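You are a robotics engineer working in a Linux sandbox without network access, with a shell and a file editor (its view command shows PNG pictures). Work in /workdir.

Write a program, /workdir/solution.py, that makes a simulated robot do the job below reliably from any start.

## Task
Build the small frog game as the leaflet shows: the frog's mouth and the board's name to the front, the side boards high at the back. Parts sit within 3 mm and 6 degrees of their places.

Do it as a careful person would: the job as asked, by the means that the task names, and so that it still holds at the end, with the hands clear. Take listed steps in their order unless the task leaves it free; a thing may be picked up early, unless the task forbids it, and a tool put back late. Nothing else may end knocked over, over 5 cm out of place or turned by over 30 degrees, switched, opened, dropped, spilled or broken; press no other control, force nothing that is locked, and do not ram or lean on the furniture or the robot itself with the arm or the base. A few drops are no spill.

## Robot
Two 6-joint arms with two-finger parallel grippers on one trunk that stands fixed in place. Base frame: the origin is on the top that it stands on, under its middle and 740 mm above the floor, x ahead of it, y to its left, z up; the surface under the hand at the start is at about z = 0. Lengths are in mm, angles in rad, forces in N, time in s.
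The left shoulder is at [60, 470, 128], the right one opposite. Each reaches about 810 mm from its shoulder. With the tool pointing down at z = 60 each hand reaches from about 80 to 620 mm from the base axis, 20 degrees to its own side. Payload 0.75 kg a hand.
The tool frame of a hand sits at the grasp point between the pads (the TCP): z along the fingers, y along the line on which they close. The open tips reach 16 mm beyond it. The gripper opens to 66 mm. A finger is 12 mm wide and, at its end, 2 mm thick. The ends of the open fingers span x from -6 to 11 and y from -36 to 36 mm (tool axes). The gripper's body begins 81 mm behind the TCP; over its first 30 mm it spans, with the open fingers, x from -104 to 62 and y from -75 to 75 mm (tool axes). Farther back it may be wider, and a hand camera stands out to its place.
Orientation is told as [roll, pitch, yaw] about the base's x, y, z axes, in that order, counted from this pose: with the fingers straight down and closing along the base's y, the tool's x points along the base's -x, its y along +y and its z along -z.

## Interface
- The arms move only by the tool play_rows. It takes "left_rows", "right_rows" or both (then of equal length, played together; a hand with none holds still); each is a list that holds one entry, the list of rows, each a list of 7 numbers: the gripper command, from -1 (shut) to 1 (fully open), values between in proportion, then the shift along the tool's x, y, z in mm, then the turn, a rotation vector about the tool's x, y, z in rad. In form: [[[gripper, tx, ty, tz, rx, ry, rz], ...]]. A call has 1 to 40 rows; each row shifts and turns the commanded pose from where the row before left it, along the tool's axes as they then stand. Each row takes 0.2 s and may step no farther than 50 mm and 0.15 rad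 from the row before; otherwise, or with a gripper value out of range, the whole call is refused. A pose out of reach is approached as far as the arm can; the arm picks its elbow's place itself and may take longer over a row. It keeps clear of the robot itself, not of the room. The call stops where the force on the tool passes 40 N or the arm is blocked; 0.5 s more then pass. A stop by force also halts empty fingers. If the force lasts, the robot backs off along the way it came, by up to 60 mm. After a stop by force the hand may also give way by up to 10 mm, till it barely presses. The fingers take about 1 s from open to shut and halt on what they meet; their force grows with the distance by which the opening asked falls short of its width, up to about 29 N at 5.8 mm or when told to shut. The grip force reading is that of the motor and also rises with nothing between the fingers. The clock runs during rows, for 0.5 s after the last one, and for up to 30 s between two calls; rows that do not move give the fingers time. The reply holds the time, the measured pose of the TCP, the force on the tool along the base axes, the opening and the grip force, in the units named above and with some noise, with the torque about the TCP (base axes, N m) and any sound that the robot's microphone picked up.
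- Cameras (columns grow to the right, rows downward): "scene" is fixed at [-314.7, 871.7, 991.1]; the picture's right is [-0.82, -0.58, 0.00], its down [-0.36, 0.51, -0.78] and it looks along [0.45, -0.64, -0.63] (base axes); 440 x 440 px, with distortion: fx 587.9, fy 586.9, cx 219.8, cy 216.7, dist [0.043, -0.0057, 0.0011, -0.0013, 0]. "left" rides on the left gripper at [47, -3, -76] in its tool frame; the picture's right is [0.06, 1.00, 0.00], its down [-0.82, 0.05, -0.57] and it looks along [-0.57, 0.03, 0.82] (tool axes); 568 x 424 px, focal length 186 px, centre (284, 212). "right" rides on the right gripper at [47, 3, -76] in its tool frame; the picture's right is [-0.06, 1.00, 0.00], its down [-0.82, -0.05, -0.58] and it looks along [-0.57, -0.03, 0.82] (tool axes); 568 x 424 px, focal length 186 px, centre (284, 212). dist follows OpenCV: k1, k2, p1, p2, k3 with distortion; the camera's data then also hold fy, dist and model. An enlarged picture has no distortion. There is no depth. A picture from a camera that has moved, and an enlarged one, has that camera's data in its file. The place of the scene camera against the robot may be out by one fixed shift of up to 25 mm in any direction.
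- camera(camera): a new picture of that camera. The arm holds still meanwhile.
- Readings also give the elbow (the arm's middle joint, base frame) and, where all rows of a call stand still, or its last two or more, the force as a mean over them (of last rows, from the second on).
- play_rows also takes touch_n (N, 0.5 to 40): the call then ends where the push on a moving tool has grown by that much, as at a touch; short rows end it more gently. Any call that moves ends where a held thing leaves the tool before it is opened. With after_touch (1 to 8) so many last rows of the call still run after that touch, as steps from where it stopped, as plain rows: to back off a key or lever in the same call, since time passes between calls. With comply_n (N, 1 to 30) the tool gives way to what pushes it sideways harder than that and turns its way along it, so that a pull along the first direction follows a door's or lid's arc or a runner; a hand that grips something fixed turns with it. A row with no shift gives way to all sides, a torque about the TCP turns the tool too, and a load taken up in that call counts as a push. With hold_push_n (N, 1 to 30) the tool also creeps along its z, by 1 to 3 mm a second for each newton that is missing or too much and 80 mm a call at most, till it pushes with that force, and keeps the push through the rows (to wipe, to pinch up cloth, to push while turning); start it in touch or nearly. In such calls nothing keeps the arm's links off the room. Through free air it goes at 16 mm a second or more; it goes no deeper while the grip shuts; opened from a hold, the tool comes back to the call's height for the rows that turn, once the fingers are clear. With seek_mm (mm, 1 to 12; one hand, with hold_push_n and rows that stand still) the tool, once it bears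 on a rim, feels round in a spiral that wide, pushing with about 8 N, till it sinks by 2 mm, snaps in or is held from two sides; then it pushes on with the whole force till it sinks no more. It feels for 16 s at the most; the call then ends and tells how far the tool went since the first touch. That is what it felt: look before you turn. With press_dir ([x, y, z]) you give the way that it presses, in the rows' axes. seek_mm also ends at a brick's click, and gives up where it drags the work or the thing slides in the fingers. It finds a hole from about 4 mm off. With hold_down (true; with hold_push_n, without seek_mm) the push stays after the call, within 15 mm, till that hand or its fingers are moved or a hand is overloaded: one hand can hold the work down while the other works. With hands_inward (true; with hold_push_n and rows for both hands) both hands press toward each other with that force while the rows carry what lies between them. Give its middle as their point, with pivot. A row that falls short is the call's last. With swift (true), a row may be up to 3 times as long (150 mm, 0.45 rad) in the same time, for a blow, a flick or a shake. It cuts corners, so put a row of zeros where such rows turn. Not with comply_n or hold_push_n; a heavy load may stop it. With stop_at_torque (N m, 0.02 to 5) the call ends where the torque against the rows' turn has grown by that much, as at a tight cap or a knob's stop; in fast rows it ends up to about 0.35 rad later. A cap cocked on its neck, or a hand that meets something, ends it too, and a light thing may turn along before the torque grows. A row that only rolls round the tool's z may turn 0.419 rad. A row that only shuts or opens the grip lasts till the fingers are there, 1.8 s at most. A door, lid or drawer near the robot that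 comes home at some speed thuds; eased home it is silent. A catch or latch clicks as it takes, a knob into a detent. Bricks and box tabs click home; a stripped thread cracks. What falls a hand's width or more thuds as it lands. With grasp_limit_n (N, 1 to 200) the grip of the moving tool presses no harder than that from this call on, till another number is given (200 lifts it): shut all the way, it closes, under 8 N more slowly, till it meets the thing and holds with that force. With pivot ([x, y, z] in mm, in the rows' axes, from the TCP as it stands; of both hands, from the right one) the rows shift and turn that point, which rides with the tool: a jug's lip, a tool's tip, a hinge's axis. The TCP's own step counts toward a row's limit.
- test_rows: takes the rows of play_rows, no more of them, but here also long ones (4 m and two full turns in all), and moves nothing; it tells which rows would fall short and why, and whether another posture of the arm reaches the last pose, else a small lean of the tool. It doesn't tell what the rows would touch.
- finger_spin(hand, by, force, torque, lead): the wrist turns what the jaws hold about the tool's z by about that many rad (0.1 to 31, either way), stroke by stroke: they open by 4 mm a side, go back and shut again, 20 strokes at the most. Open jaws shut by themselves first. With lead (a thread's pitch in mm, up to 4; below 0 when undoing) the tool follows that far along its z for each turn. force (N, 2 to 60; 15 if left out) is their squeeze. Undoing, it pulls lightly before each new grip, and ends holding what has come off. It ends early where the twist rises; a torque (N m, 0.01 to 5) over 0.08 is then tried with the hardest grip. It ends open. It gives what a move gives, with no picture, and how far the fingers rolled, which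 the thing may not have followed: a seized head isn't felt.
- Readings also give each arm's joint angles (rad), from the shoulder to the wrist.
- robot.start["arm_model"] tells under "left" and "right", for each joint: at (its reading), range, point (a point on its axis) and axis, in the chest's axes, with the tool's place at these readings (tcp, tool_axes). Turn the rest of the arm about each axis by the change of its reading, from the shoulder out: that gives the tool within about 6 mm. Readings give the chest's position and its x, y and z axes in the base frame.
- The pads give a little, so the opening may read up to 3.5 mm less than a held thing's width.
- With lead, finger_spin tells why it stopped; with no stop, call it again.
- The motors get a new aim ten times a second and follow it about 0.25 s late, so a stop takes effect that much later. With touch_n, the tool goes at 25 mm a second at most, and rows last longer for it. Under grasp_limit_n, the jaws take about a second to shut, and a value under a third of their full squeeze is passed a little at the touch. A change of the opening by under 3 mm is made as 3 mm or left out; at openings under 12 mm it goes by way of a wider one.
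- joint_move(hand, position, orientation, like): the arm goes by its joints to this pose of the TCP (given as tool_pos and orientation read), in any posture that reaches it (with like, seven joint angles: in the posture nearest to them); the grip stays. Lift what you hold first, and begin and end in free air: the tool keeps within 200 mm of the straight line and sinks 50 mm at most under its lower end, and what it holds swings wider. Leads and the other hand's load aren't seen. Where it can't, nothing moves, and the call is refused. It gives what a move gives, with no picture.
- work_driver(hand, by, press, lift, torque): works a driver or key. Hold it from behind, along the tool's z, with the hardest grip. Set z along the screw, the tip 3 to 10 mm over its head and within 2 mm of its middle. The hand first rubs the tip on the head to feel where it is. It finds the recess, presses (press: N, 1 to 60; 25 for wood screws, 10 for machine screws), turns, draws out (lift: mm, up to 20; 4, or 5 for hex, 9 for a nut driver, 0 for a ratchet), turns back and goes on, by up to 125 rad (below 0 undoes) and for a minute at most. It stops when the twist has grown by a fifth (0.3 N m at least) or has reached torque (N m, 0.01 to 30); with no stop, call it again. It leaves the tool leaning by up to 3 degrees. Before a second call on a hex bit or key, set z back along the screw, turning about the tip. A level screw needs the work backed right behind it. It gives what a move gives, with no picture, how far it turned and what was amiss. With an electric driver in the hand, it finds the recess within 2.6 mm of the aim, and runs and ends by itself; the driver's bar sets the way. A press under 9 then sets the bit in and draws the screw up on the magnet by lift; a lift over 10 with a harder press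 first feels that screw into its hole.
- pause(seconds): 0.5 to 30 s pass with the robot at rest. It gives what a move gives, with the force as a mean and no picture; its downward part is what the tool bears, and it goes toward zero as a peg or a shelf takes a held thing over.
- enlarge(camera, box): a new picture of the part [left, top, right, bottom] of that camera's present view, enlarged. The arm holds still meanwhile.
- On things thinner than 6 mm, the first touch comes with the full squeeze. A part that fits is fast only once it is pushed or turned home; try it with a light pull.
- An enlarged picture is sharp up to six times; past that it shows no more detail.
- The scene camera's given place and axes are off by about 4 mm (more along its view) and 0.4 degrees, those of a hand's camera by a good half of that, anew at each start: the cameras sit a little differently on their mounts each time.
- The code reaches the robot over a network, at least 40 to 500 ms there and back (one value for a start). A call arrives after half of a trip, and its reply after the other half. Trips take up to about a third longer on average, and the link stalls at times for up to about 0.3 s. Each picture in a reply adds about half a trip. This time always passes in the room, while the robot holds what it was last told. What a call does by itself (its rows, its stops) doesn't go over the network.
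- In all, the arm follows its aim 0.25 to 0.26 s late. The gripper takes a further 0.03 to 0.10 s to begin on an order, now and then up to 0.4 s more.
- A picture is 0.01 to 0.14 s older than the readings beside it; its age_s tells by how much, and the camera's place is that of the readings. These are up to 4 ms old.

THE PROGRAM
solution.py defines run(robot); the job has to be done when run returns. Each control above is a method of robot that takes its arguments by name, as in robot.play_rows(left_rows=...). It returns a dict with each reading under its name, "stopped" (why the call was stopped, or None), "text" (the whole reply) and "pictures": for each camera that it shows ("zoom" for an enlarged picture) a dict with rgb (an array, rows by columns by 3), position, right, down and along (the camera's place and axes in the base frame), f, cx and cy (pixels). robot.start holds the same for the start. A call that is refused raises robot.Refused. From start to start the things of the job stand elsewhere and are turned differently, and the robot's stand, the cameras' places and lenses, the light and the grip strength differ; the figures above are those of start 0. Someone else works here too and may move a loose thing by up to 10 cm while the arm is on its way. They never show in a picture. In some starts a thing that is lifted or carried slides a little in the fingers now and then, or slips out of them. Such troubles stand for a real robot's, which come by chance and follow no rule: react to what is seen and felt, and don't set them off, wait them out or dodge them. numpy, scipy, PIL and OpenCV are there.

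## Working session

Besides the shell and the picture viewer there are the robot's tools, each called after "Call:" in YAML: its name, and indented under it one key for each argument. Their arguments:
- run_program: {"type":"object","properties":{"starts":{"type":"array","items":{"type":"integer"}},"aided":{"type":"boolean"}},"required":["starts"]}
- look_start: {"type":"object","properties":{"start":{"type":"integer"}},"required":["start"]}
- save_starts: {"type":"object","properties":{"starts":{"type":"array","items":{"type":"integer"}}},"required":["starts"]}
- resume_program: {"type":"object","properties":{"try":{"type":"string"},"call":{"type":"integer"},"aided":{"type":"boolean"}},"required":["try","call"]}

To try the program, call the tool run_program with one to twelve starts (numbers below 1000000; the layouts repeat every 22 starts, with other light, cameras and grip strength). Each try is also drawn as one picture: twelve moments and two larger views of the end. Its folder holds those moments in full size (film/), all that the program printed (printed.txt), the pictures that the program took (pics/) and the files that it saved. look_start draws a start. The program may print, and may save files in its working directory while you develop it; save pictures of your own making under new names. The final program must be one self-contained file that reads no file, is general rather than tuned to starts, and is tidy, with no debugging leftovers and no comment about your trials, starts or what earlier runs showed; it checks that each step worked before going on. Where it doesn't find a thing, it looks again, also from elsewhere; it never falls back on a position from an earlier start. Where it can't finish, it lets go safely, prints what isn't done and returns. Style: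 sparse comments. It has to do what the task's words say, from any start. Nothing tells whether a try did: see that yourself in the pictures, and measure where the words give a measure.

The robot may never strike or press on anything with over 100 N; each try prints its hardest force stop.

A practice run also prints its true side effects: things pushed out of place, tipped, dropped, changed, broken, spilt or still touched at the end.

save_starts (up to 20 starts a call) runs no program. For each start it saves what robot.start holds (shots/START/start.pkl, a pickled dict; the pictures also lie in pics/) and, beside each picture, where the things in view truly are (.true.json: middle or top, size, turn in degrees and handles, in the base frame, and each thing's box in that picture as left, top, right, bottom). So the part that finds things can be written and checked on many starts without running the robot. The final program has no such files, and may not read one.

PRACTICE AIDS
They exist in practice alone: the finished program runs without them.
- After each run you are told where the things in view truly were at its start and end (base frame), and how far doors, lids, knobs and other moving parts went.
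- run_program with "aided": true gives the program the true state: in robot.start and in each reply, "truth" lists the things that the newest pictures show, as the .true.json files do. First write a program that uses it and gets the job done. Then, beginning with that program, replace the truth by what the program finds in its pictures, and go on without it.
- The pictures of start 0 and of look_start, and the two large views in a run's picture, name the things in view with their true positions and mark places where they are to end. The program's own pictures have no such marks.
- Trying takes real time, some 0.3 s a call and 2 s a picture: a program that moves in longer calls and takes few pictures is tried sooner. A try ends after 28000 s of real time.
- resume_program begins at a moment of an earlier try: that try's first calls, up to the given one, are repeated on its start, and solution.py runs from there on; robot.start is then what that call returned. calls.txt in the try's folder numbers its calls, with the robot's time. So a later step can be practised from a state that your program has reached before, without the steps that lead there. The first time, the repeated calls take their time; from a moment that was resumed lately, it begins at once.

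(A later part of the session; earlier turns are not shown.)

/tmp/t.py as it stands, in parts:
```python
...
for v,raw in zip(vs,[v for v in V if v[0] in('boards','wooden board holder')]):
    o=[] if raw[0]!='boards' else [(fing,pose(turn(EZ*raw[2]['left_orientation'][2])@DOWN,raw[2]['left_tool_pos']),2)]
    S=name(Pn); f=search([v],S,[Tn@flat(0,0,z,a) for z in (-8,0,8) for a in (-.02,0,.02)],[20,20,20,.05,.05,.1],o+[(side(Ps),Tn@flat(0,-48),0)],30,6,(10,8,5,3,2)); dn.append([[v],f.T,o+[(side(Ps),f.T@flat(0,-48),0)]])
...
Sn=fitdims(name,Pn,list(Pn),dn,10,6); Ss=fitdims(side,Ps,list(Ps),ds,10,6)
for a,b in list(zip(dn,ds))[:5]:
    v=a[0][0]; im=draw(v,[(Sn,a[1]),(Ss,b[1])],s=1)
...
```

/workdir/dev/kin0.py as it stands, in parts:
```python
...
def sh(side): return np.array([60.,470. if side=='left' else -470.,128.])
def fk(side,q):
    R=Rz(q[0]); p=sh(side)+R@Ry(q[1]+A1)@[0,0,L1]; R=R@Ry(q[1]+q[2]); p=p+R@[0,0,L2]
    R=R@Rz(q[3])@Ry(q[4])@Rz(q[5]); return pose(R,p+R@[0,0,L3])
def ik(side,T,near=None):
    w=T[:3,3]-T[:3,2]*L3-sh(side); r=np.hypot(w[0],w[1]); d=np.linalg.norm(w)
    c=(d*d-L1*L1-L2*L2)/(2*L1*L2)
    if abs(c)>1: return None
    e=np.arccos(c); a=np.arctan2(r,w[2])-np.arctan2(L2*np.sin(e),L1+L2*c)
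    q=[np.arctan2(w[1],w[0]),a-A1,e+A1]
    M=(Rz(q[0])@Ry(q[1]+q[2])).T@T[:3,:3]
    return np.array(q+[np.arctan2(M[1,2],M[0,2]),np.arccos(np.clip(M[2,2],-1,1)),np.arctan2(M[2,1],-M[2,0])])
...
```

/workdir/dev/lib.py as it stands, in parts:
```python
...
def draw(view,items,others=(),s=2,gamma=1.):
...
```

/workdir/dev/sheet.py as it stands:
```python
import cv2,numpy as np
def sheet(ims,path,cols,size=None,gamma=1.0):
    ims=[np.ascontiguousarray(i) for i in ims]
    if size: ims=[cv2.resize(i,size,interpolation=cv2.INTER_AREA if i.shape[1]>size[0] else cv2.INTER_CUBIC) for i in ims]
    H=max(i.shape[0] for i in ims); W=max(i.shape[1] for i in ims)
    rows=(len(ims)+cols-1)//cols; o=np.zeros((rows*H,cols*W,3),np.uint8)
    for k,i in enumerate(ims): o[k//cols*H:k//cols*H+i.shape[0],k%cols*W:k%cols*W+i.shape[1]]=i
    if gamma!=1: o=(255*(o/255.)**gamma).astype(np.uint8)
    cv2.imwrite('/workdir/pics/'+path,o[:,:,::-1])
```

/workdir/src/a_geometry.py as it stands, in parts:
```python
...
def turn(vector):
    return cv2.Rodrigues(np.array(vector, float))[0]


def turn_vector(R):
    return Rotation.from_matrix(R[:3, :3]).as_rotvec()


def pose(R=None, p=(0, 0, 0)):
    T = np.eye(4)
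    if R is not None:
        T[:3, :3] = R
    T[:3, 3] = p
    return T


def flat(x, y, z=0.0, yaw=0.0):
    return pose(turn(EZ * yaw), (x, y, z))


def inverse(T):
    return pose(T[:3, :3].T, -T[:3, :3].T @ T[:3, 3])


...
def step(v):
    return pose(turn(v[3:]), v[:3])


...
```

View /workdir/pics/a.png

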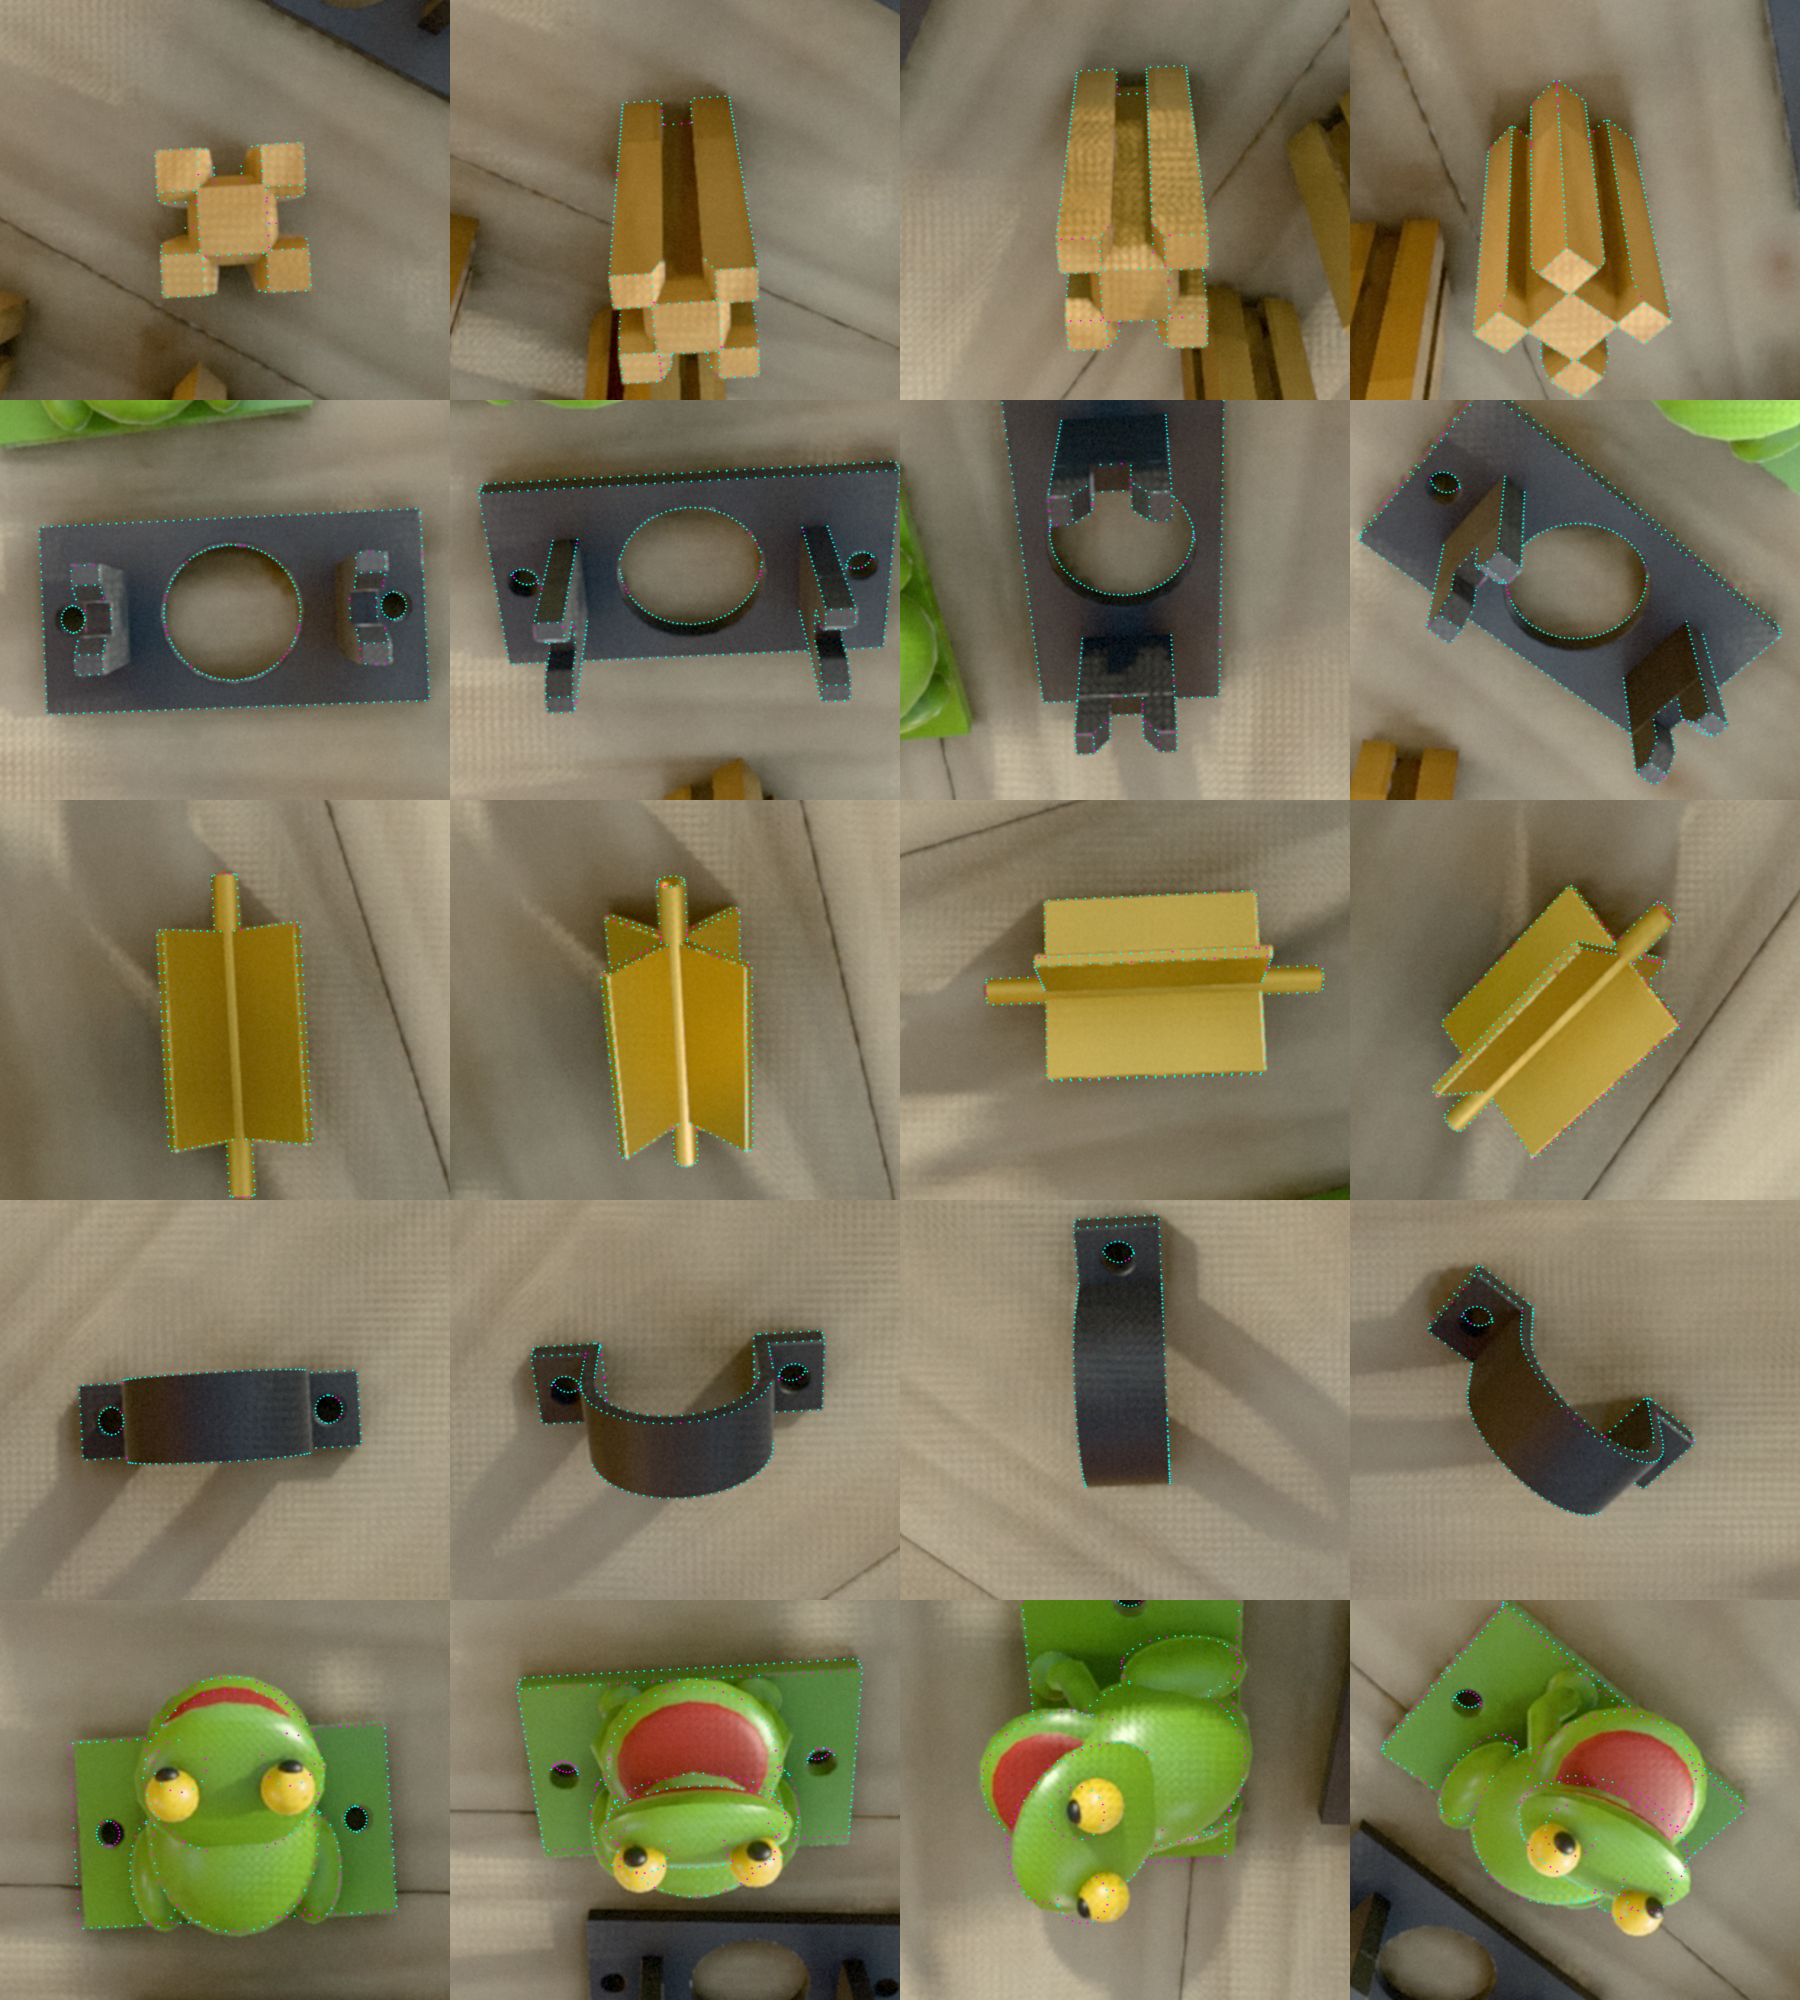

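```bash
cd /workdir; rm pics/a.png; cat >> dev/lib.py <<'E'
def toolof(view,side):
    s=1 if side=='left' else -1
    return view.T@inverse(pose(turn(np.array([-28.08,-26.43,83.64] if s>0 else [-26.87,-28.52,90.22])*DEG),[47,-3*s,-76]))
E
python3 - <<'E'
s=open('/tmp/t.py').read()
s=s.replace("pose(turn(EZ*raw[2]['left_orientation'][2])@DOWN,raw[2]['left_tool_pos'])","toolof(v,'left')")
s=s[:s.index('for a,b in list(zip(dn,ds))[:5]')]+"sheet([cv2.resize(i,(480,424)) for i in ims]+[draw(a[0][0],[(Sn,a[1]),(Ss,b[1])],s=1)[:,44:524] for a,b in list(zip(dn,ds))[1:]],'a.png',4)\n"
open('/tmp/t.py','w').write(s)
E
python3 /tmp/t.py
```

```text
share [0.83 0.91 0.95] W=23.89(0.05) t=5.51(0.14) x=31.12(0.05) r=3.44(0.04)
share [0.67 0.74 0.87] W=23.91(0.03) t=5.29(0.11) x=31.12(0.04) r=3.39(0.03) by=6.32(0.14) bz=19.51(0.26) ba=20.68(0.14) bb=18.61(0.15) bc=17.00(0.41) bp=-0.17(0.42) jy=-17.04(0.15) jz=27.79(0.21) ja=17.65(0.06) jb=17.10(0.13) jc=6.00(1.00) jp=-2.01(0.25) hy=-10.98(0.19) hz=46.90(0.23) ha=18.24(0.06) hb=21.50(0.15) hc=5.93(0.19) hp=-12.27(0.16) ex=11.68(0.09) ey=-12.21(0.22) ez=51.70(0.26) er=6.36(0.08) lx=18.07(0.06) ly=10.76(0.08) lz=14.58(0.16) la=6.35(0.08) lb=14.14(0.10) lc=10.65(0.14) lp=-8.00(0.45)
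share [0.54 0.92 0.97] H=112.99(1.34) h=69.44(0.90) k=0.06(0.19) t=2.79(0.04)
share [0.7  0.89 0.99] H=74.50(1.86) h=43.23(1.50) k=78.35(1.59) t=2.98(0.05)
```

View /workdir/pics/a.png

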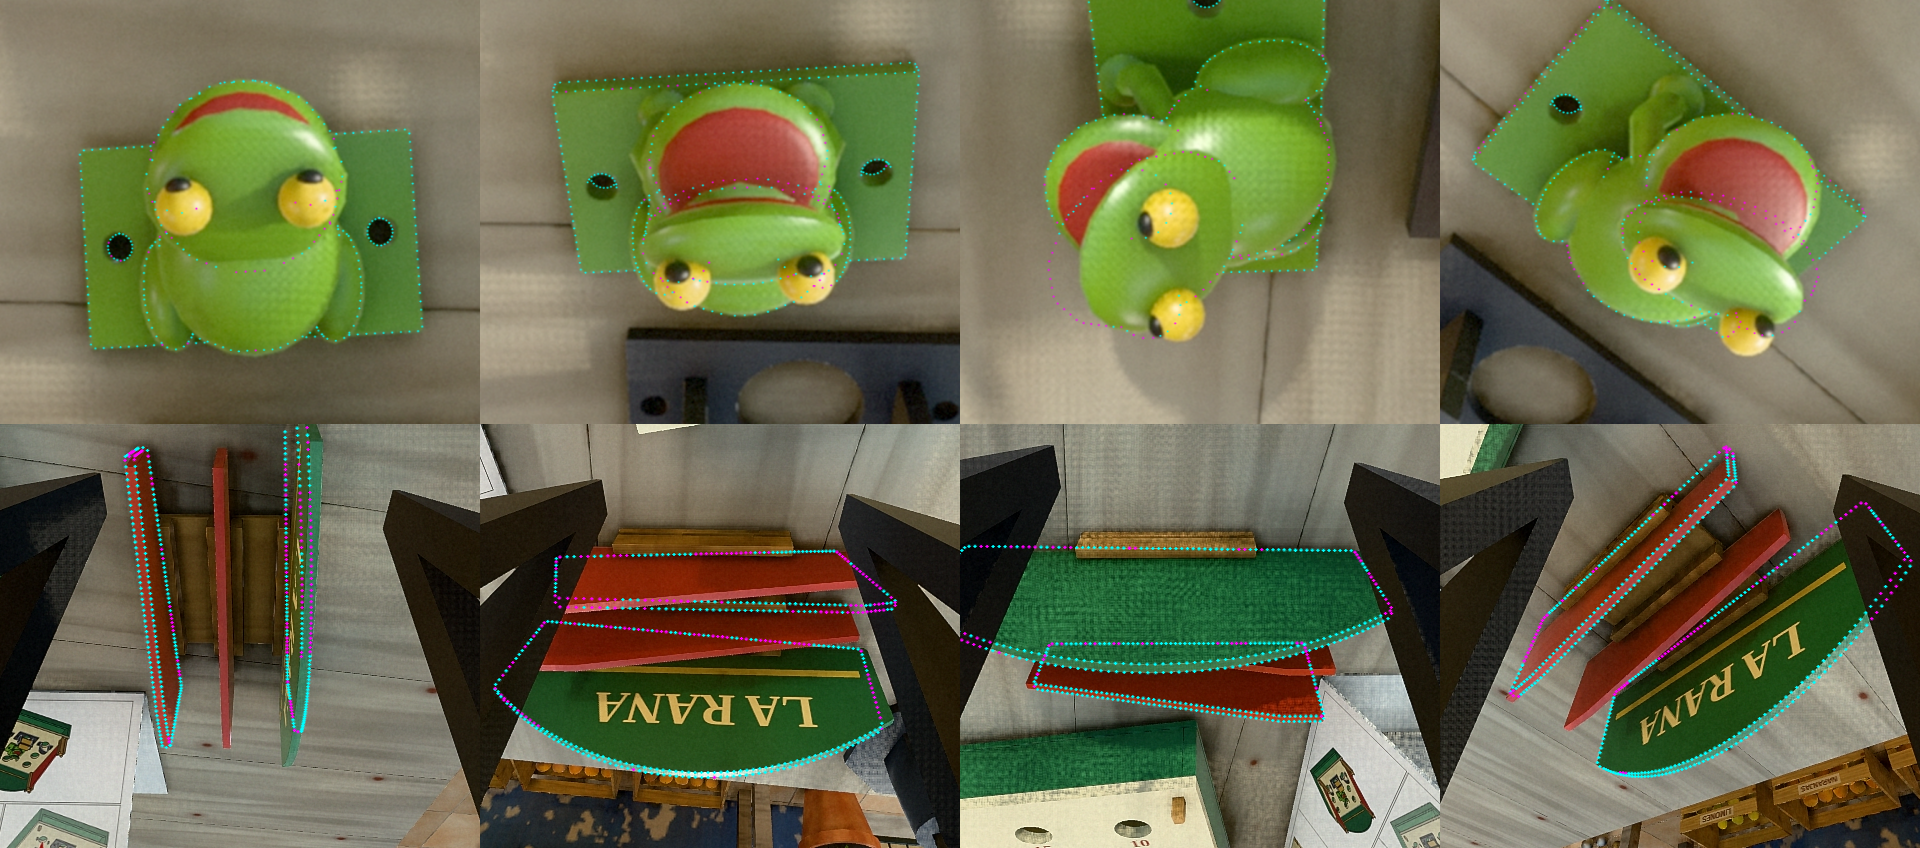

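```bash
cd /workdir; cat > /tmp/t.py <<'E'
exec(open('/workdir/dev/lib.py').read())
import kin0 as K
from scipy.optimize import least_squares
B,out,sw,st=pickle.load(open('runs/006_start0/views.pkl','rb')); res=pickle.load(open('/tmp/boxfits2.pkl','rb'))
def lever(side,q):
    a=np.sin(q[1]+K.A1); b=np.sin(q[1]+q[2]); T=K.fk(side,q); rad=np.array([np.cos(q[0]),np.sin(q[0]),0]); lat=np.array([-rad[1],rad[0],0])
    return a,b,T[:3,2]@rad,T[:3,2]@lat,T[:3,0]@rad,T[:3,0]@lat
def model(side,M,x,mode,qc):
    q=K.ik(side,M); d=x[:6].copy(); a,b,c,e,f,g=lever(side,q)
    if 'g' in mode: d[1]+=x[12]*(a+.7*b+.25*c); d[2]+=x[13]*(b+.4*c); d[4]+=x[14]*c+x[15]*f; d[3]+=x[16]*e+x[17]*g
    if 'h' in mode: d+=x[18:24]*np.tanh((qc-q)/.005)
    T=K.fk(side,q+d*.01)
    if 'c' in mode: T=T@step(np.r_[x[6:9],x[9:12]*.01])
    if 'b' in mode: S=pose(None,K.sh(side)); T=S@step(np.r_[x[24:27],x[27:29]*.01,0])@inverse(S)@T
    return T
sig=np.r_[[2]*6,[2]*3,[.5]*3,[2]*6,[1]*6,[3]*3,[1]*2]
for mode in ('','c','cg','cgh','cgb','cghb'):
    def resid(X):
        Bw=B@flat(X[0],X[1],X[3],X[2]*.01); r=[X[:4]/[.3,.3,.5,2]]
        for k,side in enumerate(('left','right')):
            x=X[4+29*k:4+29*(k+1)]; r.append(x/sig)
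            for o,T in zip(out,res):
                if o[0]==side:
                    Tt=Bw@inverse(T)@o[4]; Tm=model(side,o[4],x,mode,K.ik(side,o[3]))
                    r.append(np.r_[Tt[:3,3]-Tm[:3,3],turn_vector(Tt@inverse(Tm))/DEG*3]/.5)
        return np.concatenate(r)
    s=least_squares(resid,np.zeros(62)); r=s.fun[4:].reshape(2,-1)[:,29:].reshape(2,-1,6)*.5/[1,1,1,3,3,3]
    print(mode,'rms',r.std(1)[0],r.std(1)[1],'box',s.x[:4])
    if mode in('c','cghb'):
        for k in range(2): x=s.x[4+29*k:33+29*k]; print('   ',x[:6],x[6:12],x[12:18],x[18:24],x[24:])
E
python3 /tmp/t.py
```

```text
 rms [0.59 0.87 0.45 0.16 0.15 0.07] [1.03 1.43 0.52 0.09 0.22 0.07] box [-0.93  0.51  0.22  0.68]
c rms [0.34 0.62 0.49 0.11 0.06 0.07] [0.36 0.52 0.4  0.06 0.07 0.05] box [-1.    0.91  0.58  2.89]
    [ 0.77  0.5  -0.44  0.29  1.41  1.52] [-0.83  0.03 -2.26  0.01  0.31  0.1 ] [ 0. -0. -0.  0.  0. -0.] [ 0. -0. -0.  0.  0. -0.] [ 0. -0. -0. -0.  0.]
    [ 2.12 -0.2  -0.31 -2.56 -3.   -0.32] [-1.15 -0.79 -2.97 -0.19 -0.36 -0.02] [0. 0. 0. 0. 0. 0.] [0. 0. 0. 0. 0. 0.] [0. 0. 0. 0. 0.]
cg rms [0.31 0.62 0.4  0.11 0.06 0.06] [0.31 0.54 0.28 0.07 0.07 0.06] box [-0.9   0.61  0.62  3.36]
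cgh rms [0.31 0.6  0.39 0.11 0.06 0.06] [0.31 0.53 0.28 0.07 0.07 0.06] box [-0.88  0.59  0.6   3.44]
cgb rms [0.29 0.56 0.34 0.1  0.05 0.04] [0.23 0.34 0.27 0.05 0.06 0.05] box [-0.03  0.03  0.25  0.7 ]
cghb rms [0.28 0.56 0.34 0.1  0.05 0.04] [0.22 0.34 0.27 0.05 0.06 0.05] box [-0.03  0.03  0.24  0.7 ]
    [ 0.7   0.8   0.01 -0.13  1.    1.76] [-0.97  0.16 -1.07  0.07  0.27  0.11] [ 0.07 -0.24  0.15 -0.13  0.1   0.11] [-0.03  0.   -0.01 -0.   -0.25 -0.07] [ 0.44 -0.59 -0.61 -0.18 -0.6 ]
    [ 1.76  0.93 -1.   -2.48 -3.15 -0.33] [-0.98 -0.87 -3.55 -0.18 -0.23 -0.02] [-0.1  -0.17 -0.1   0.09 -0.18 -0.08] [-0.02 -0.02 -0.01 -0.   -0.03  0.02] [-3.4  -2.64 -0.97  0.08 -0.11]
```

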